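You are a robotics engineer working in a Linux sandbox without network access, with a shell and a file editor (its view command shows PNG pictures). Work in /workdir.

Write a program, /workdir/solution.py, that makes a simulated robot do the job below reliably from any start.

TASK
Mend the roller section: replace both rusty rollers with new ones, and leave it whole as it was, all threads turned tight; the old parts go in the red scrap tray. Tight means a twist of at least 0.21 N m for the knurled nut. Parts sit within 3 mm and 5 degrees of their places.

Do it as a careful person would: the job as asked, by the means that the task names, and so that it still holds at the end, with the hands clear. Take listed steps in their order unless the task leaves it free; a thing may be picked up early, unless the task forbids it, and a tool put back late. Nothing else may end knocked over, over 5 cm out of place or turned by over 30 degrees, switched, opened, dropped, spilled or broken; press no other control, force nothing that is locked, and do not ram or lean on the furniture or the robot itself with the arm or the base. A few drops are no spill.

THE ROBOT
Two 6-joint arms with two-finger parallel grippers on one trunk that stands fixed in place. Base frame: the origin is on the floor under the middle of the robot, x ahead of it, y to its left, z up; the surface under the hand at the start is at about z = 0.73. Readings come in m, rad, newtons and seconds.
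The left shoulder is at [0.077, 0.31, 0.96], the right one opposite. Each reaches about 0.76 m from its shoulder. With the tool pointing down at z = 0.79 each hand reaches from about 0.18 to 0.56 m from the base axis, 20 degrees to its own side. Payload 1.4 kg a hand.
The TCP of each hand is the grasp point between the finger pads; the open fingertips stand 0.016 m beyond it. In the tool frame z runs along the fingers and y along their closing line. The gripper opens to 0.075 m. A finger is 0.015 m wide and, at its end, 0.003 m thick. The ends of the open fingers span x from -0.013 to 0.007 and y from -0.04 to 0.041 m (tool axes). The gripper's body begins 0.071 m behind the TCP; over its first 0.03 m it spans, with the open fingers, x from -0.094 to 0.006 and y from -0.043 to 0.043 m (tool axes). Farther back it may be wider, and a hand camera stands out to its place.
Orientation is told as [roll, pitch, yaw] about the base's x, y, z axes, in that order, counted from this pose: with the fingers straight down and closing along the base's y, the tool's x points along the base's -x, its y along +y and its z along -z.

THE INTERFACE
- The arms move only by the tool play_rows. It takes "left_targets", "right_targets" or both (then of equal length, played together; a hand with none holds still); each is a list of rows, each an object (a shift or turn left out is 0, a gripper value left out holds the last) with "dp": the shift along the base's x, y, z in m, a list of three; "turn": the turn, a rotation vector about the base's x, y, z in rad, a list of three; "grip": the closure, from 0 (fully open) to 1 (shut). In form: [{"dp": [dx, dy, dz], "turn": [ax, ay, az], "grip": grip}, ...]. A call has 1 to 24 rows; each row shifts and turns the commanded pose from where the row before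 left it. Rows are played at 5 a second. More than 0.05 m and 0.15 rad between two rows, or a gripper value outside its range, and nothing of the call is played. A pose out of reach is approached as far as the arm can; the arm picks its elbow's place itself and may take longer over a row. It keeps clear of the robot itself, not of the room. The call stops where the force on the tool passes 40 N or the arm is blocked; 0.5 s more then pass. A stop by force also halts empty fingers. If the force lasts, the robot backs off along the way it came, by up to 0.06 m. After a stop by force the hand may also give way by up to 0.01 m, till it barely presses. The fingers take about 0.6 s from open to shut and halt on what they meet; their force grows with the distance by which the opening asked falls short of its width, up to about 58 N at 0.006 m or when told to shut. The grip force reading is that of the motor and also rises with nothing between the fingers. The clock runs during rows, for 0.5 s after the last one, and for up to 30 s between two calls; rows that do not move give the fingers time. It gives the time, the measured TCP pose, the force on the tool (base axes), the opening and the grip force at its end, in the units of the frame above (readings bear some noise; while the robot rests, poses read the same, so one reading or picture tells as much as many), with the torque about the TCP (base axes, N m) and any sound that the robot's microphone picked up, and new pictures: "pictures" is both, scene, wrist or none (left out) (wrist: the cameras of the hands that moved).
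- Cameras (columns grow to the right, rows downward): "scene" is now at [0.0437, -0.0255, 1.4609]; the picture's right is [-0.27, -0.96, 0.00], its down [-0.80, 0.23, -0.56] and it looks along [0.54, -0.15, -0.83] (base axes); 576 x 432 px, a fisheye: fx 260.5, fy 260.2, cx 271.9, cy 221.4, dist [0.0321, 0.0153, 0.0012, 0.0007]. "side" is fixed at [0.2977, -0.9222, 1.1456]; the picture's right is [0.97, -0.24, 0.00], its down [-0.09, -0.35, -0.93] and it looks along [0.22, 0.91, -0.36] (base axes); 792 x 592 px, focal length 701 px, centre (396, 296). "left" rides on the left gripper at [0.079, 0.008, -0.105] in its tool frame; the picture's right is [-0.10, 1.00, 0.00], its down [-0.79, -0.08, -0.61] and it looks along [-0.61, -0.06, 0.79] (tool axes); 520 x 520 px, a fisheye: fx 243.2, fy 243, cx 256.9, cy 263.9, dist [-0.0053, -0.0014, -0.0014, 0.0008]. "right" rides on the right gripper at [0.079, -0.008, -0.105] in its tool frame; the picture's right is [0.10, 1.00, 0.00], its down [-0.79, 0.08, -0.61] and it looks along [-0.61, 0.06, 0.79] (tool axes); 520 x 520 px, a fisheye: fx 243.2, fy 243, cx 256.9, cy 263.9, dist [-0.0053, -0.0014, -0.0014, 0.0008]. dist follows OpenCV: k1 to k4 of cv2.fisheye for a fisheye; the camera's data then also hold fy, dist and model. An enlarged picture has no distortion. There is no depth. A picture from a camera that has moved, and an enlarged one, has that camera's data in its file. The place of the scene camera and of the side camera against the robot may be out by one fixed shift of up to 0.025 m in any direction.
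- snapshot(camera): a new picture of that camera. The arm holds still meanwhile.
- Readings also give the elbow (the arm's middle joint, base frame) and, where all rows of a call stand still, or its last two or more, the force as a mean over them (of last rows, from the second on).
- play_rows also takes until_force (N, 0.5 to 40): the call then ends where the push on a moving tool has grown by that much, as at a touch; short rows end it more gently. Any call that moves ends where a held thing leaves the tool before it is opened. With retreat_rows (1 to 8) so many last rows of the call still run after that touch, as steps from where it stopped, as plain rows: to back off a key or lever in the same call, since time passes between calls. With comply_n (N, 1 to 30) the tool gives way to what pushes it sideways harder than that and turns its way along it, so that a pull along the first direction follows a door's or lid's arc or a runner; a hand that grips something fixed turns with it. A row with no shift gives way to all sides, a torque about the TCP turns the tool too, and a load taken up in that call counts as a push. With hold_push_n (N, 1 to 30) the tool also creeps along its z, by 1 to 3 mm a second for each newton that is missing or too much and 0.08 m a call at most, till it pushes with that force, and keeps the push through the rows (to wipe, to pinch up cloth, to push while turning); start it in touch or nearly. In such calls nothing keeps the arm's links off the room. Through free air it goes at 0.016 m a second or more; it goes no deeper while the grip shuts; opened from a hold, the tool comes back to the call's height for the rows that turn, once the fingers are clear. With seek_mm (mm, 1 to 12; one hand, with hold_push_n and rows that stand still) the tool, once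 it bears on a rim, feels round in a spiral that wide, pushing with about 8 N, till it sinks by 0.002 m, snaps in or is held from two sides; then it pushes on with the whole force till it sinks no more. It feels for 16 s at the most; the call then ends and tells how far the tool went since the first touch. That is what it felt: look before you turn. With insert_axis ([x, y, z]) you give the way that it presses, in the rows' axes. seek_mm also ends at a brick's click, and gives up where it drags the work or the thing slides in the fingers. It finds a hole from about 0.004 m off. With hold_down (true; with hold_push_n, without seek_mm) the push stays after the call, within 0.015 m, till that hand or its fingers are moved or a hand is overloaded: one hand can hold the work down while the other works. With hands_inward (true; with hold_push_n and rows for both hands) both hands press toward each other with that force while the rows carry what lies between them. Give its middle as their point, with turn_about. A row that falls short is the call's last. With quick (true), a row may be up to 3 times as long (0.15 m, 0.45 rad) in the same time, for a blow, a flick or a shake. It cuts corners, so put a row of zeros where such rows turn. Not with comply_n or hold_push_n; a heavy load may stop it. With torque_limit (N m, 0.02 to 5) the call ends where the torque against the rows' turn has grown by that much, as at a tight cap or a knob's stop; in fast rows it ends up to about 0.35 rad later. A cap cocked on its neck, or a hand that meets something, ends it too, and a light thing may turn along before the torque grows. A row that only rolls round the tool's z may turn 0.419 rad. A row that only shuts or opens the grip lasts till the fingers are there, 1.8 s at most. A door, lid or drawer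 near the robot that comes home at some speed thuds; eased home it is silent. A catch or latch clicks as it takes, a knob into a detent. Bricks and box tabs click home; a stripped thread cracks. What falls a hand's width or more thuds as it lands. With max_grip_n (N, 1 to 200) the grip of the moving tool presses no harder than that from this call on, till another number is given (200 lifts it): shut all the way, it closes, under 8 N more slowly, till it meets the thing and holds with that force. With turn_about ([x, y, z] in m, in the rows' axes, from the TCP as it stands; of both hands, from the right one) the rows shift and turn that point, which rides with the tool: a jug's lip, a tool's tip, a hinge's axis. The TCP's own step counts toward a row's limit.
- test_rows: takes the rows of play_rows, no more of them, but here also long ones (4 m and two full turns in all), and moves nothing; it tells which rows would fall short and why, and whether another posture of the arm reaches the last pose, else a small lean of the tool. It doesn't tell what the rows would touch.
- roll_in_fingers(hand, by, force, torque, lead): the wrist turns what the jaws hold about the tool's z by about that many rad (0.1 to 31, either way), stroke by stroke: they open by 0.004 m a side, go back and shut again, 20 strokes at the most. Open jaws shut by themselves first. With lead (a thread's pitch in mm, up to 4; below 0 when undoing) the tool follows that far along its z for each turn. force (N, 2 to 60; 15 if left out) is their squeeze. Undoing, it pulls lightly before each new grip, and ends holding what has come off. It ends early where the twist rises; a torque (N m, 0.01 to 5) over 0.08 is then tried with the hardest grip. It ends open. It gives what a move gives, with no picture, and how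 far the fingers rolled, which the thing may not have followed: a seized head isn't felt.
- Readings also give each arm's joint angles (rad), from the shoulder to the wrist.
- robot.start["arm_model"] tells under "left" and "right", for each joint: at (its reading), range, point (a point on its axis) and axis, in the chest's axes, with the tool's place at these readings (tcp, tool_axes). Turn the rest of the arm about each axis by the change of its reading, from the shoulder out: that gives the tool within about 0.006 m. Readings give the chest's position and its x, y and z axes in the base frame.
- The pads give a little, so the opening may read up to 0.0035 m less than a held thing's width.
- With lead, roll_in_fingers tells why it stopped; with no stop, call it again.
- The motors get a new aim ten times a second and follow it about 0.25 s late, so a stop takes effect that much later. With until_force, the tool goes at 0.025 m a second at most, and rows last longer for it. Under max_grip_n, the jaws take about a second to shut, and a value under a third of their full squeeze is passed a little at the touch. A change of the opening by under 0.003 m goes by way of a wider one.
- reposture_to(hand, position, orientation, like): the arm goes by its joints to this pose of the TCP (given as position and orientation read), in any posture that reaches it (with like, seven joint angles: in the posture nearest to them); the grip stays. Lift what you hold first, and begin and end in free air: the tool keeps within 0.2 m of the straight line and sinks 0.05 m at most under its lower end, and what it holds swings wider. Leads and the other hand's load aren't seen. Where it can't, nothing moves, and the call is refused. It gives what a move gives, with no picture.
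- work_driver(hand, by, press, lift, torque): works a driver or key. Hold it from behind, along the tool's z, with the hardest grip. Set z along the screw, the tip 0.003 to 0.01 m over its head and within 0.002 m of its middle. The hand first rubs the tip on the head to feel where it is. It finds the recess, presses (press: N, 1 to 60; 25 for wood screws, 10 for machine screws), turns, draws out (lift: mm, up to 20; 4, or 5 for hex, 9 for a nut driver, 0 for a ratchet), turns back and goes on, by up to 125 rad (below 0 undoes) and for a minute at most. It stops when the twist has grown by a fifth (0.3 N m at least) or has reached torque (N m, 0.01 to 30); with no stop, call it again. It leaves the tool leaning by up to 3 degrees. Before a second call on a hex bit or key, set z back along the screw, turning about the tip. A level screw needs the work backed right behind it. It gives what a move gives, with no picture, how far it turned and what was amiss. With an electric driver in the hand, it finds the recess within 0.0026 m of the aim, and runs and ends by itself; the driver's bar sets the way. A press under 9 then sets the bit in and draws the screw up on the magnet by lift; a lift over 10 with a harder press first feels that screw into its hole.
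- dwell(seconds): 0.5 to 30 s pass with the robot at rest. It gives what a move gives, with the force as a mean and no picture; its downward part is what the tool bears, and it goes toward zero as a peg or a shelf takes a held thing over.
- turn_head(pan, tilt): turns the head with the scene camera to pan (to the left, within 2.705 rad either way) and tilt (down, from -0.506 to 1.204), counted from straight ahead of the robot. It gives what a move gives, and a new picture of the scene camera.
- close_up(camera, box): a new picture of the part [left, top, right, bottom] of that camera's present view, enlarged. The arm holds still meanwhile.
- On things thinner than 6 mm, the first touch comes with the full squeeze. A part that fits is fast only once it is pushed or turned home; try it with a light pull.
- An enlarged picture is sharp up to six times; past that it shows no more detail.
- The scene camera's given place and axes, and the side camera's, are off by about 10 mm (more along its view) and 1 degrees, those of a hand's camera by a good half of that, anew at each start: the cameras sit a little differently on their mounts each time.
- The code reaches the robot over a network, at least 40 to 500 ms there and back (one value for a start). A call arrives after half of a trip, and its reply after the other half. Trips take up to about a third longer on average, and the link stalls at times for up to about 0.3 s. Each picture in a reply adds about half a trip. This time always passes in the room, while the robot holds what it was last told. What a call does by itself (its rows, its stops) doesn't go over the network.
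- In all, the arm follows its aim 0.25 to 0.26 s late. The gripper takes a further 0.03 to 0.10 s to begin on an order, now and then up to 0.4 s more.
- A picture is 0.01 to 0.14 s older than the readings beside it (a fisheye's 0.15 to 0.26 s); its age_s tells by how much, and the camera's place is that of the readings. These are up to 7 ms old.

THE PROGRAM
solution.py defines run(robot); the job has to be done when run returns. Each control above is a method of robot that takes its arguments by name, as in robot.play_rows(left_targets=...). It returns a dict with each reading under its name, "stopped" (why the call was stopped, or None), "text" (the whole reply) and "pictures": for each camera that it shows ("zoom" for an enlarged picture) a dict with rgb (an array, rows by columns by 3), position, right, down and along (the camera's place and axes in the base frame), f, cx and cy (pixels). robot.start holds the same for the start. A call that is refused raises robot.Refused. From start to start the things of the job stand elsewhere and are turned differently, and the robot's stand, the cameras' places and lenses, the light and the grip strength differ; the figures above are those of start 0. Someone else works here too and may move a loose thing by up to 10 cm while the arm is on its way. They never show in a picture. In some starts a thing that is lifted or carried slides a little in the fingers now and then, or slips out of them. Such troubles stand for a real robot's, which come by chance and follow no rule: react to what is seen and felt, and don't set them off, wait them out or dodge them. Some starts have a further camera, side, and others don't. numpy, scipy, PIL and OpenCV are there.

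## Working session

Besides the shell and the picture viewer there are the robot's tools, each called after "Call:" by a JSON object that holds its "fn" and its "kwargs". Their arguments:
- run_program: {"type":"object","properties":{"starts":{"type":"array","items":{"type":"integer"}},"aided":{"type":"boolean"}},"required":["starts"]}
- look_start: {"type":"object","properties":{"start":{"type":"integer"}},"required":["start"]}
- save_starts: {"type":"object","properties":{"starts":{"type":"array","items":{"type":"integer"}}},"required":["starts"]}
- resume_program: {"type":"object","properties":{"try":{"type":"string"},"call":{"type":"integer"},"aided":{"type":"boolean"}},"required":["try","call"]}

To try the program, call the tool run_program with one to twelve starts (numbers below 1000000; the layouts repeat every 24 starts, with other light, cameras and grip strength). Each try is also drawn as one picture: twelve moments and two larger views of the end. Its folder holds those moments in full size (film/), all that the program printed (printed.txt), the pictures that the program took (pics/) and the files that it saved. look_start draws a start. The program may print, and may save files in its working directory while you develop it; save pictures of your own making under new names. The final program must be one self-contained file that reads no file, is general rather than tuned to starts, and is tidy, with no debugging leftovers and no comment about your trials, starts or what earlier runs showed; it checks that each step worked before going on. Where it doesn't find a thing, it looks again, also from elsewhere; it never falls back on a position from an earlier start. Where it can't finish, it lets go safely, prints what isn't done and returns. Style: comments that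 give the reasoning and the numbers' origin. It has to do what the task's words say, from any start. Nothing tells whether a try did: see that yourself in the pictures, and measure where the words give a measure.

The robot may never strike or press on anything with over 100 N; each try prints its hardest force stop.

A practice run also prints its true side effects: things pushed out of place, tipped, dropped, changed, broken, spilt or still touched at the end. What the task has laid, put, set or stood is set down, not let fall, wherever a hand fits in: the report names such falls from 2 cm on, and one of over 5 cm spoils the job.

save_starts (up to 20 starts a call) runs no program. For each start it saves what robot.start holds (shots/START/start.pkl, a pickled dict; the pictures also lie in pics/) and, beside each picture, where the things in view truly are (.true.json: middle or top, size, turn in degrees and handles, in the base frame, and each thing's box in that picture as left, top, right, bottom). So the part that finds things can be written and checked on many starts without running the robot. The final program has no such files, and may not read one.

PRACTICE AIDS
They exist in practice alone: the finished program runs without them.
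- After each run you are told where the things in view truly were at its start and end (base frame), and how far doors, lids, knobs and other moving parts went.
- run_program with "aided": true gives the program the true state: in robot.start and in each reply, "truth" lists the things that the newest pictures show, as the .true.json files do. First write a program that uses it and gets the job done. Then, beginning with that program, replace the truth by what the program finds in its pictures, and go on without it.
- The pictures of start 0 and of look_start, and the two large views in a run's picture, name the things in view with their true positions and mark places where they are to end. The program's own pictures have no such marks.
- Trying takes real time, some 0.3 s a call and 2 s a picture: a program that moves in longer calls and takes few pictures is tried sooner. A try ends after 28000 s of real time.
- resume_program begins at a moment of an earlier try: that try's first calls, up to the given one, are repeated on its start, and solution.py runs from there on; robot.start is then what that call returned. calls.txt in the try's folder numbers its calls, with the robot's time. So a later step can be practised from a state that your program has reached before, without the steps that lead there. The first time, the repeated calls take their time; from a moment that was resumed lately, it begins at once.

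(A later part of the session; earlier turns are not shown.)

```bash
cd /workdir; cat src/p40_arm.py; cat src/p50_plan.py
```

```text
class Calibration:
    """Where a hand and its camera truly are, given the motors' angles: a Kalman filter over the joints' offsets,
    their sag under gravity and their slack, the camera's seat on its mount, the arm's place against the work,
    and a small rest that holds only near the last posture seen."""

    OFFSET, SAG, SLACK, MOUNT, BASE, REST = (slice(6 * i, 6 * i + 6) for i in range(6))
    REST_SIZE = np.r_[[0.0004] * 3, [0.0015] * 3]

    def __init__(self, chain, mount):
        self.chain, self.mount = chain, mount
        self.x = np.zeros(36)
        self.x[self.SLACK] = (0.0025, 0.0005, 0.0005, 0.001, 0.002, 0.0015)
        # Doubts in m and rad, sized so that the hand may be some millimetres and degrees off, as it is said to be.
        self.P = np.diag(np.r_[0.02, 0.02, 0.02, 0.03, 0.03, 0.03,
                               0, 0.002, 0.002, 0.008, 0.008, 0,
                               0.001, 0.0005, 0.0005, 0.001, 0.001, 0.001,
                               0.007, 0.005, 0.007, 0.006, 0.006, 0.008,
                               0.013, 0.013, 0.002, 0.003, 0.003, 0.013, self.REST_SIZE] ** 2)
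        self.seen_at = chain.at
        self.load = 0.0

    def gravity(self, q):
        """Rough joint torques (N m) from the weights of the links and the load; only their run matters."""
        T, J, points = self.chain.forward(q)
        places = np.array([points[0], points[1:3].mean(0), points[2:4].mean(0), points[4], points[5],
                           apply(T, (-0.044, 0, -0.1))])
        weights = np.array([0, 14, 10, 4.5, 4, 7])[:, None]
        moment = np.cumsum((weights * places)[::-1], 0)[::-1] - np.cumsum(weights[::-1], 0)[::-1] * points
        return (np.cross(moment, -Z) * J[3:].T).sum(1) - self.load * J[2]

    def fading(self, q):
        return np.exp(-np.linalg.norm(q - self.seen_at) / 0.8)

    def joint_error(self, q, side):
        return self.x[self.OFFSET] + self.x[self.SAG] * self.gravity(q) - self.x[self.SLACK] * side

    def base(self):
        return moved(np.eye(4), self.x[self.BASE], self.chain.base)

    def tool(self, q, side=0):
        """`side` tells for each joint which way (-1 to 1) its motor has taken up the slack."""
        T = self.base() @ self.chain.forward(q + self.joint_error(q, side))[0]
        return moved(T, self.x[self.REST] * self.fading(q))

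    def postures(self, poses):
        """Motor angles for many true poses at once, good to some mrad."""
        return self.chain.backward(inv(self.base()) @ poses) - self.joint_error(self.seen_at, 0)

    def angles(self, T):
        """The motor angles, with the slack centred, that put the tool at the true pose T."""
        asked = T
        for _ in range(2):
            asked = T @ inv(self.tool(self.postures(asked[None])[0])) @ asked
        return self.postures(asked[None])[0]

    def camera_seat(self):
        return moved(self.mount, self.x[self.MOUNT])

    def slopes(self, q, side):
        """How the camera's twist about its own centre depends on the filter's state."""
        T = self.tool(q, side)
        eye = apply(T, self.camera_seat()[:3, 3])

        def carried(pivot):
            A = np.eye(6)
            A[:3, 3:] = np.cross(np.eye(3), eye - pivot).T
            return A

        J = carried(T[:3, 3]) @ self.chain.forward(q)[1]
        return np.hstack([J, J * self.gravity(q), -J * side, np.kron(np.eye(2), T[:3, :3]),
                          carried(self.chain.base), carried(T[:3, 3])])

    def arrive(self, q):
        keep = np.ones(36)
        keep[self.REST] = self.fading(q)
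        self.x, self.P = self.x * keep, self.P * np.outer(keep, keep)
        self.P[self.REST, self.REST] += np.diag(self.REST_SIZE ** 2) * (1.05 - keep[-1] ** 2)
        self.seen_at = q

    def doubt(self, q, side):
        H = self.slopes(q, side)
        return H @ self.P @ H.T

    def update(self, H, error, noise):
        gain = self.P @ H.T @ np.linalg.inv(H @ self.P @ H.T + noise)
        self.x = self.x + gain @ error
        self.P = self.P - gain @ H @ self.P
        self.P = (self.P + self.P.T) / 2


class Setback(Exception):
    """A step went wrong in a way that a new try may mend."""


def miss(A, B, span):
    """How far apart two poses put points that lie up to `span` from their origin."""
    twist = between(A, B)
    return np.hypot(np.linalg.norm(twist[:3]), span * np.linalg.norm(twist[3:]))


def eased(path):
    """The way through these postures, with rows added where the heavy joints would start or stop so sharply that
    they overshoot and stick there. Their step may change by 0.012 rad from row to row."""
    steps = np.repeat(np.abs(np.diff(path, axis=0) * (1, 1, 0.5, 0, 0, 0)).max(1), 4)
    gone = np.cumsum(steps / 4) - steps / 8
    speed = np.sqrt(np.min(np.r_[0, steps, 0] ** 2 + 0.024 * np.abs(gone[:, None] - np.r_[0, gone, steps.sum() / 4]), 1))
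    time = np.r_[0, np.cumsum(np.maximum(1, steps / (speed + 1e-9)) / 4)]
    marks = np.interp(np.linspace(0, time[-1], 1 + round(time[-1]))[1:], time, np.arange(len(time)) / 4)
    return list(np.column_stack([np.interp(marks, np.arange(len(path)), joint) for joint in np.transpose(path)]))


class Arm:
    """One arm, moved in true poses. Each joint follows its aim only once that leads by a dead band, and its link
    follows the motor only once the slack is taken up; both are added to the aim in the direction of travel."""

    # For each joint: a step too small to count as travel (rad), how much later than the big joints it follows (s),
    # and its stiffness (N m per rad), taken from the lag under a known load.
    STILL = np.array([0.001, 0.002, 0.002, 0.003, 0.003, 0.003])
    LATE = np.array([0, 0, 0, 0.12, 0.12, 0.12])
    STIFFNESS = np.array([80, 80, 80, 10, 10, 10])

    def __init__(self, robot, name):
        self.robot, self.name = robot, name
        start = robot.start
        self.chain = Chain(start["arm_model"][name], pose(start["chest position"], np.transpose(start["chest axes"])))
        self.q, self.side = self.chain.at, np.zeros(6)
        self.held, self.grasp, self.aim, self.shunned = None, None, None, []
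        self.read(start)
        self.cal = Calibration(self.chain, inv(self.chain.forward(self.q)[0]) @ View(start["pictures"][name]).T)
        self.sent = self.chain.forward(self.q)[0]
        # Dead bands in rad, toward smaller and toward larger angles; they are refined as the arm moves.
        self.lead = np.array([-1, 1])[:, None] * np.array([0.0055, 0.02, 0.012, 0.014, 0.014, 0.015])

    def read(self, reply):
        self.reply = reply
        axes = Rotation.from_euler("xyz", reply[self.name + "_orientation"]).as_matrix() @ DOWN
        angles = np.array(reply[self.name + "_joint angles"])[self.chain.used]
        # The pose is read to more digits than the angles, so it is used to refine them.
        near, J, _ = self.chain.forward(angles)
        JW = J.T * np.array([1, 1, 1, 0.04, 0.04, 0.04])
        off = between(near, pose(reply[self.name + "_position"], axes))
        self.arrive(angles + np.linalg.solve(JW @ J + 0.001 * np.eye(6), JW @ off), self.q, self.side)
        self.width = reply[self.name + "_grip_width"]

    def arrive(self, q, start, side):
        """The motors are at q, where they went straight from `start` with their slack taken up to `side`."""
        self.q, self.side = q, np.clip(side + (q - start) / 0.003, -1, 1)
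        if self.held:
            self.held.T = self.tool @ self.grasp

    @property
    def tool(self):
        return self.cal.tool(self.q, self.side)

    def body(self):
        return Body(hand_solids(self.width), self.tool)

    def carry(self, thing):
        """From now on this thing, or none, moves with the hand."""
        self.held = thing
        self.grasp = None if thing is None else inv(self.tool) @ thing.T
        self.cal.load = 0.0 if thing is None else thing.kind.grip.weight

    def play(self, aims, width, quick):
        """Sends joint aims, one for each row, as steps of the tool's pose. The robot takes rows to four decimals,
        so it is the rounded steps that are added up to know its commanded pose."""
        if self.sent is None:
            self.resume()
        rows, longest = [], np.array([0.049, 0.148]) * (3 if quick else 1)
        for aim in aims:
            T = self.chain.forward(aim)[0]
            parts = 1 + int((np.linalg.norm(between(self.sent, T).reshape(2, 3), axis=1) / longest).max())
            for left in range(parts, 0, -1):
                step = (between(self.sent, T) / left).round(4)
                self.sent = moved(self.sent, step)
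                rows.append({"dp": step[:3].tolist(), "turn": step[3:].tolist()})
                if width is not None:
                    rows[-1]["grip"] = float(1 - width / FULL_OPENING)
        # The arm stops between calls, so a long way is cut early rather than near its end.
        for end in range(len(rows), 0, -24)[::-1]:
            self.read(self.robot.play_rows(**{self.name + "_targets": rows[max(0, end - 24):end]}, quick=quick))
            if self.reply["stopped"] or any("out of reach" in key for key in self.reply):
                self.sent = None
                raise Setback(self.reply["stopped"] or f"the {self.name} arm fell short")

    def resume(self):
        """After rows were cut short, sets the commanded pose anew to where the arm is."""
        self.rest()
        q = np.clip(self.q + self.sag(self.q), *self.chain.limits)
        T, like = self.chain.forward(q)[0], np.zeros(7)
        like[self.chain.used] = q
        position, angles = T[:3, 3].round(4), Rotation.from_matrix(T[:3, :3] @ DOWN).as_euler("xyz").round(4)
        self.read(self.robot.reposture_to(hand=self.name, position=position.tolist(), orientation=angles.tolist(),
                                          like=like.tolist()))
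        self.sent = pose(position, Rotation.from_euler("xyz", angles).as_matrix() @ DOWN)

    def rest(self):
        """Waits for steady readings; they swing for a moment when the hand strains against something fixed."""
        for _ in range(4):
            before = self.tool
            self.read(self.robot.dwell(seconds=0.5))
            if miss(before, self.tool, 0.03) < 0.001:
                break

    def sag(self, q, push=0.0):
        """What the aims need to bear the load, less a downward push (N) that the tool is to give."""
        return (self.cal.load - push) * self.chain.forward(q)[1][2] / self.STIFFNESS

    def follow(self, postures, rest=3, width=None, free=True, push=0.0, quick=False):
        """Drags the links through postures, one for each row, and rests for some rows. In free air, how far the
        joints that moved to the last then trail their aims corrects their dead bands."""
        slack = np.abs(self.cal.x[Calibration.SLACK])
        middle, half = self.lead.mean(0), (self.lead[1] - self.lead[0]) / 2 + slack
        aims, way = [], np.zeros(6)
        start, turned_at, side = self.q, self.q, self.side
        mark = before = self.q - slack * self.side
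        postures = eased([before] + postures)
        for q in postures + postures[-1:] * rest:
            moving = np.abs(q - mark) > self.STILL
            turns = moving & (np.sign(q - mark) == -way)
            turned_at, side = np.where(turns, mark + slack * way, turned_at), np.where(turns, way, side)
            way, mark = np.where(moving, np.sign(q - mark), way), np.where(moving, q, mark)
            aim = q + self.sag(q, push) + middle + way * half + self.LATE * (q - before) / 0.2
            aims.append(np.clip(aim, *self.chain.limits))
            before = q
        self.play(aims, width, quick)
        self.arrive(self.q, turned_at, side)
        if free and rest > 2:
            off = aims[-1] - self.q - self.sag(self.q) - np.where(way > 0, self.lead[1], self.lead[0])
            slid = (np.abs(postures[-1] - ([start] + postures)[-4:][0]) > 0.008) & (way != 0)
            self.lead[(way > 0).astype(int), np.arange(6)] += 0.4 * slid * np.clip(off, -0.012, 0.012)

    def line(self, A, B, speed):
        """Postures on the straight way from pose A to pose B, one for each row of 0.2 s."""
        twist = between(A, B)
        count = 1 + int(max(np.linalg.norm(twist[:3]) / (0.2 * speed), np.linalg.norm(twist[3:]) / 0.1))
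        return [self.cal.angles(moved(A, twist * (i + 1) / count)) for i in range(count)]

    def glide(self, T, speed, **options):
        self.follow(self.line(self.tool, T, speed), **options)

    def run_up(self, q):
        """A short way down to posture q on which every joint moves enough to slide evenly instead of jumping."""
        J = self.chain.forward(q)[1]
        back = np.linalg.solve(J.T @ J + 1e-4 * np.eye(6), J.T @ np.r_[0, 0, 0.008, 0, 0, 0])
        back[[0, 4, 5]] = 1e-6 * np.array([1, -np.sign(J[:3, 0] @ J[:3, 4]), 1])
        back = np.sign(back) * np.clip(np.abs(back), (0.009, 0.02, 0.02, 0.02, 0.02, 0.02), 0.05)
        return [q + share * back for share in (1, 1, 1, 2 / 3, 1 / 3, 0)]

    def settle(self, T, within, span, tries=3):
        """Comes down to T again and again until the tool is there."""
        for _ in range(tries):
            if miss(self.tool, T, span) < within:
                break
            self.follow(self.run_up(self.cal.angles(T)))

    def set_width(self, width):
        """Moves the fingers while the aim is drawn back to where the arm is, so that nothing springs or presses."""
        self.follow([self.q - np.abs(self.cal.x[Calibration.SLACK]) * self.side], 2, width, free=False)

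    def look(self):
        """A picture from this hand, placed where the camera is believed to be."""
        view = View(self.robot.snapshot(camera=self.name)["pictures"][self.name])
        self.place(view)
        return view

    def place(self, view):
        view.T = self.tool @ self.cal.camera_seat()
        if self.held:
            self.held.T = self.tool @ self.grasp

    def learn_mount(self, view):
        """The fingers show where the camera sits against them; False if they were not found."""
        view.T = self.cal.camera_seat()
        tips = np.array([0, 0, 0.005])
        motion, share, _ = fit(view, [Body(hand_solids(self.width), np.eye(4))], [], view.T[:3, 3], spread(0.006, 0.3))
        if share > 0.6:
            H = np.zeros((3, 36))
            H[:, Calibration.MOUNT] = np.hstack([np.eye(3), np.cross(np.eye(3), tips - view.T[:3, 3]).T])
            self.cal.update(H, apply(inv(motion), tips) - tips, np.diag([0.0005, 0.0003, 0.0005]) ** 2)
        self.place(view)
        return share > 0.6

    def learn_pose(self, view, exact, rough, others):
        """Corrects the calibration by the edges of bodies whose places are known; False if they were not found.
        The `rough` ones, which have some play, only help to find the `exact` ones."""
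        cal, eye = self.cal, view.T[:3, 3]
        cal.arrive(self.q)
        loose = 4 * cal.doubt(self.q, self.side) + spread(0.0015, 0.4) ** 2
        root, others = np.linalg.cholesky(loose), [self.body(), *others]
        first = fit(view, exact + rough, others, eye, root)[0]
        motion, share, information = fit(view, exact, rough + others, eye, root, between(view.T, first @ view.T))
        if share < 0.45:
            return False
        noise = np.linalg.inv(information + np.linalg.inv(loose)) + spread(0.0001, 0.03) ** 2
        cal.update(cal.slopes(self.q, self.side), between(view.T, inv(motion) @ view.T), noise)
        self.place(view)
        return True


# The empty hand comes and goes along its own axis over this length, from where its camera sees the thing well.
BACK = pose((0, 0, -0.05))


def raised(T, height):
    return pose(height * Z) @ T


def reach_cost(arm, *ways):
    """How near the joints come to their ends in any of these like arrays of tool poses; infinite if too near."""
    room = np.min([arm.chain.room(arm.cal.postures(way.reshape(-1, 4, 4))) for way in ways], 0)
    # The margin leaves room for the dead bands and for a change of the calibration.
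    return np.where(room.min(1) > 0.05, 3 * np.exp(-room / 0.15).sum(1), np.inf).reshape(ways[0].shape[:-2])


def crowding(widths, obstacles, *ways):
    """How near the hand comes to the obstacles, at any of some openings, in any of these like arrays of tool poses."""
    balls = np.unique(np.vstack([hand_balls(width) for width in widths]), axis=0)
    gap = np.min([clearance(way.reshape(-1, 4, 4), balls, obstacles) for way in ways], 0)
    return np.where(gap > 0.001, (0.003 / np.maximum(gap, 0.001)) ** 2, np.inf).reshape(ways[0].shape[:-2])


def strain(arm, poses, grip, obstacles, cost=0.0, batch=900):
    """Adds to `cost` how awkward each tool pose is, with the ways into it and out of it. In each row of poses the
    most promising are tried against the obstacles, a batch at a time, only until one of them is clear. Poses
    like one in which the hand has failed before cost more, so that a new try goes another way."""
    for T in arm.shunned:
        cost = cost + 2.5 * np.exp(-(((poses - T) * (2, 2, 2, 50)) ** 2).sum((-2, -1)))
    slant = np.arccos(np.clip(-poses[..., 2, 2], -1, 1))
    cost = cost + slant ** 2 + reach_cost(arm, poses, raised(poses, grip.lift), poses @ BACK)
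    rank = np.argsort(np.argsort(cost, -1), -1) // batch
    total = np.full(cost.shape, np.inf)
    for turn in range(8):
        tried = np.isfinite(cost) & (rank == turn) & np.isinf(total.min(-1, keepdims=True))
        some = poses[tried]
        total[tried] = cost[tried] + crowding(grip.widths, obstacles, some, raised(some, grip.lift), some @ BACK)
    return total


def best_holds(arm, grip, here, costs, there, obstacles):
    """For each pose `there`, the cost of the best hold that serves it and one of the poses `here`, which have
    their own `costs`, and the tool's pose at the latter."""
    here, costs = variants(grip, here, costs)
    poses = here @ grip.holds[:, None]
    travel = 0.1 * np.abs(arm.cal.postures(poses.reshape(-1, 4, 4)) - arm.q).sum(1).reshape(poses.shape[:2])
    cost = strain(arm, poses, grip, obstacles, grip.costs[:, None] + costs + travel, 14)
    poses, cost = poses[np.arange(len(poses)), cost.argmin(1)], cost.min(1)
    kept = np.argsort(cost)[:max(8, 100000 // (len(there) * len(grip.alike)))]
    far = (there[:, None, None] @ grip.alike[:, None] @ grip.holds[kept]).reshape(len(there), -1, 4, 4)
    total = strain(arm, far, grip, obstacles, np.tile(cost[kept], len(grip.alike)), max(4, 1500 // len(there)))
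    return total.min(1), poses[kept[total.argmin(1) % len(kept)]]


def variants(grip, poses, costs):
    """All the poses that come to the same as these, with their costs."""
    return (poses[:, None] @ grip.alike).reshape(-1, 4, 4), np.repeat(costs, len(grip.alike))


def misfit(part):
    """How far a part is from its home, as a share of the 3 mm and 5 degrees allowed."""
    axis = 2 if part.kind is NUT else 0
    angle = np.arcsin(min(1, np.linalg.norm(np.cross(part.T[:3, axis], part.home[:3, axis]))))
    return max(np.linalg.norm(part.T[:3, 3] - part.home[:3, 3]) / 0.003, np.degrees(angle) / 5)


def apart(T, thing):
    """How far a thing's middle or its ends are from where the pose T would put them, either way round."""
    skew = np.linalg.norm(np.cross(T[:3, 0], thing.T[:3, 0])) * (thing.kind is not NUT)
    return np.linalg.norm(T[:3, 3] - thing.T[:3, 3]) + skew * thing.high[0]


def spots(thing, mat, obstacles, step, turn):
    """Poses in which a thing can lie on the free mat, `step` m and `turn` degrees apart, with a cost for each."""
    grip = thing.kind.grip
    every = max(1, round(step / mat.cell))
    places = mat.points[::every, ::every][mat.space[::every, ::every] > 0.02] + thing.kind.rest * Z
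    turns = np.radians(np.arange(-90, 90, turn)) if grip.span > 0.05 else [0.0]
    poses = np.concatenate([np.tile(turned(Z * (heading(thing.T[:3, 0]) + a)), (len(places), 1, 1)) for a in turns])
    poses[:, :3, 3] = np.tile(places, (len(turns), 1))
    centres = poses[:, None, :3, 3] + poses[:, None, :3, 0] * grip.balls[:, :1]
    room = (mat.room(centres) - grip.balls[:, 3]).min(1)
    poses, room = poses[room > 0.01], room[room > 0.01]
    room = np.minimum(room, clearance(poses, grip.balls, [b for b in obstacles if b is not ROOM], 0.06))
    poses, room = poses[room > 0.01], room[room > 0.01]
    return poses, (0.025 / room) ** 2


def tray_places(arms, tray, obstacles, first):
    """Poses for a roller on the tray's floor. For the `first`, the cost is that of the best place it leaves."""
    grip = ROLLER_GRIP
    poses = np.array([tray.T @ pose((x, y, 0.0235), rot(Z * yaw)) for x in (-0.013, 0, 0.013)
                      for y in np.linspace(-0.04, 0.04, 7) for yaw in (-0.15, 0, 0.15)])
    poses = poses[clearance(raised(poses, 0.004), grip.balls, obstacles) > 0.003]
    costs = 0.01 / clearance(raised(poses, 0.015), grip.balls, obstacles)
    if first:
        tools = (poses[:, None, None] @ grip.alike[:, None] @ grip.holds).reshape(len(poses), -1, 4, 4)
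        cost = np.min([strain(arm, tools, grip, obstacles, np.tile(grip.costs, len(grip.alike)), 25) for arm in arms], 0)
        place, _ = able = np.nonzero(np.isfinite(cost))
        for i, T in enumerate(poses):
            there = [Thing(OLD_ROLLER, T)]
            apart = (clearance(poses, grip.balls, there) > 0.008)[place]
            left = cost[able][apart] + crowding([grip.opening + 0.004], there, tools[able][apart])
            costs[i] += min(left.min(initial=np.inf), 30)
    return poses, costs - costs.min(initial=np.inf)


def turning(arm, centre, obstacles):
    """The best way for this arm to turn a nut on its stud: a merit, the hold, and the run of headings (rad)."""
    headings = heading(centre - arm.chain.base) + np.radians(np.arange(-150, 151, 5))
    nuts = np.array([pose(centre, rot(Z * a)) for a in headings])
    best = -np.inf, None, None
    for grasp, cost in zip(NUT_GRIP.holds, NUT_GRIP.costs):
        ways = nuts @ grasp, raised(nuts @ grasp, 0.024)
        awkward = reach_cost(arm, *ways) + crowding(NUT_GRIP.widths, obstacles, *ways)
        for first, last in np.flatnonzero(np.diff(np.r_[0, awkward < 3.5, 0])).reshape(-1, 2):
            merit = min(last - first - 1, 36) / 8 - cost - 2 * np.median(awkward[first:last])
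            if last - first > 8 and merit > best[0]:
                best = merit, grasp, (headings[first], headings[last - 1])
    return best


def vantage(arm, point, swing, obstacles):
    """A tool pose from which the hand's camera looks at a point, turned by `swing` against the line from the
    shoulder; the nearest that is easy to reach."""
    toward = heading(point - arm.chain.base)
    poses, costs = [], []
    for back in np.arange(0, 0.5, 0.04):
        for height in (0.15, 0.19, 0.23):
            for lean in (0.0, 0.35):
                for share in (1.0, 0.5):
                    place = point * (1, 1, 0) - back * rot(Z * toward) @ X + (TABLE_Z + height) * Z
                    poses.append(pose(place, tool_axes(toward + share * swing, lean)))
                    # The camera looks 37 degrees ahead of the fingers; the best view lies just beyond them.
                    seen = unit(apply(inv(poses[-1] @ arm.cal.mount), point))
                    costs.append(6 * back + 8 * height + 2 * (1 - share) + 3 * np.sum((seen[:2] - (0, -0.1)) ** 2))
    poses = np.array(poses)
    cost = costs + reach_cost(arm, poses) + 100 * crowding([FULL_OPENING], obstacles, poses)
    return poses[cost.argmin()] if np.isfinite(cost.min()) else None


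def lifted(arm, q, rise):
    """A posture with the tool higher up; an outstretched arm can only rise if it also draws back."""
    T = arm.cal.tool(q)
    out = (T[:3, 3] - arm.chain.base) * (1, 1, 0)
    T[:3, 3] += rise * Z - unit(out) * np.clip(np.linalg.norm(out) - 0.38, 0, rise)
    return np.clip(arm.cal.postures(T[None])[0], *(arm.chain.limits + [[0.06], [-0.06]]))


def route(arm, goal, width, obstacles):
    """Postures, one for each row, that take the arm and its load to a posture: straight by its joints if that
    keeps clear of the obstacles, else over them."""
    balls = hand_balls(width)
    if arm.held:
        load = arm.held.kind.grip.balls
        balls = np.vstack([balls, np.column_stack([apply(arm.grasp, load[:, :3]), load[:, 3]])])

    # Someone may have put a loose thing anywhere on the table, so ways stay above the tallest of them.
    obstacles = obstacles and [*obstacles, Body(ROOM.solids[:1], pose(0.03 * Z))]
    best = -np.inf, None
    for rise in (0, 0.025, 0.05, 0.08, 0.12, 0.17):
        corners = [arm.q, lifted(arm, arm.q, rise), lifted(arm, goal, rise), goal] if rise else [arm.q, goal]
        postures = []
        for a, b in zip(corners, corners[1:]):
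            # These steps keep the tool under about 0.2 m and 0.6 rad a second.
            count = 1 + int(np.max(np.abs(b - a) / (0.07, 0.07, 0.09, 0.11, 0.11, 0.12)))
            postures += [a + (b - a) * (i + 1) / count for i in range(count)]
        poses = np.array([arm.tool] + [arm.cal.tool(q) for q in postures])
        gaps = clearance(poses, balls, obstacles)
        ends = [0.7 * gaps[i] + 0.3 * np.linalg.norm(poses[:, :3, 3] - poses[i, :3, 3], axis=1) for i in (0, -1)]
        spare = np.min((gaps - np.minimum(np.minimum(*ends), 0.022))[1:-1], initial=1)
        if spare > best[0]:
            best = spare, postures
        if spare >= 0:
            break
    return best[1]
```

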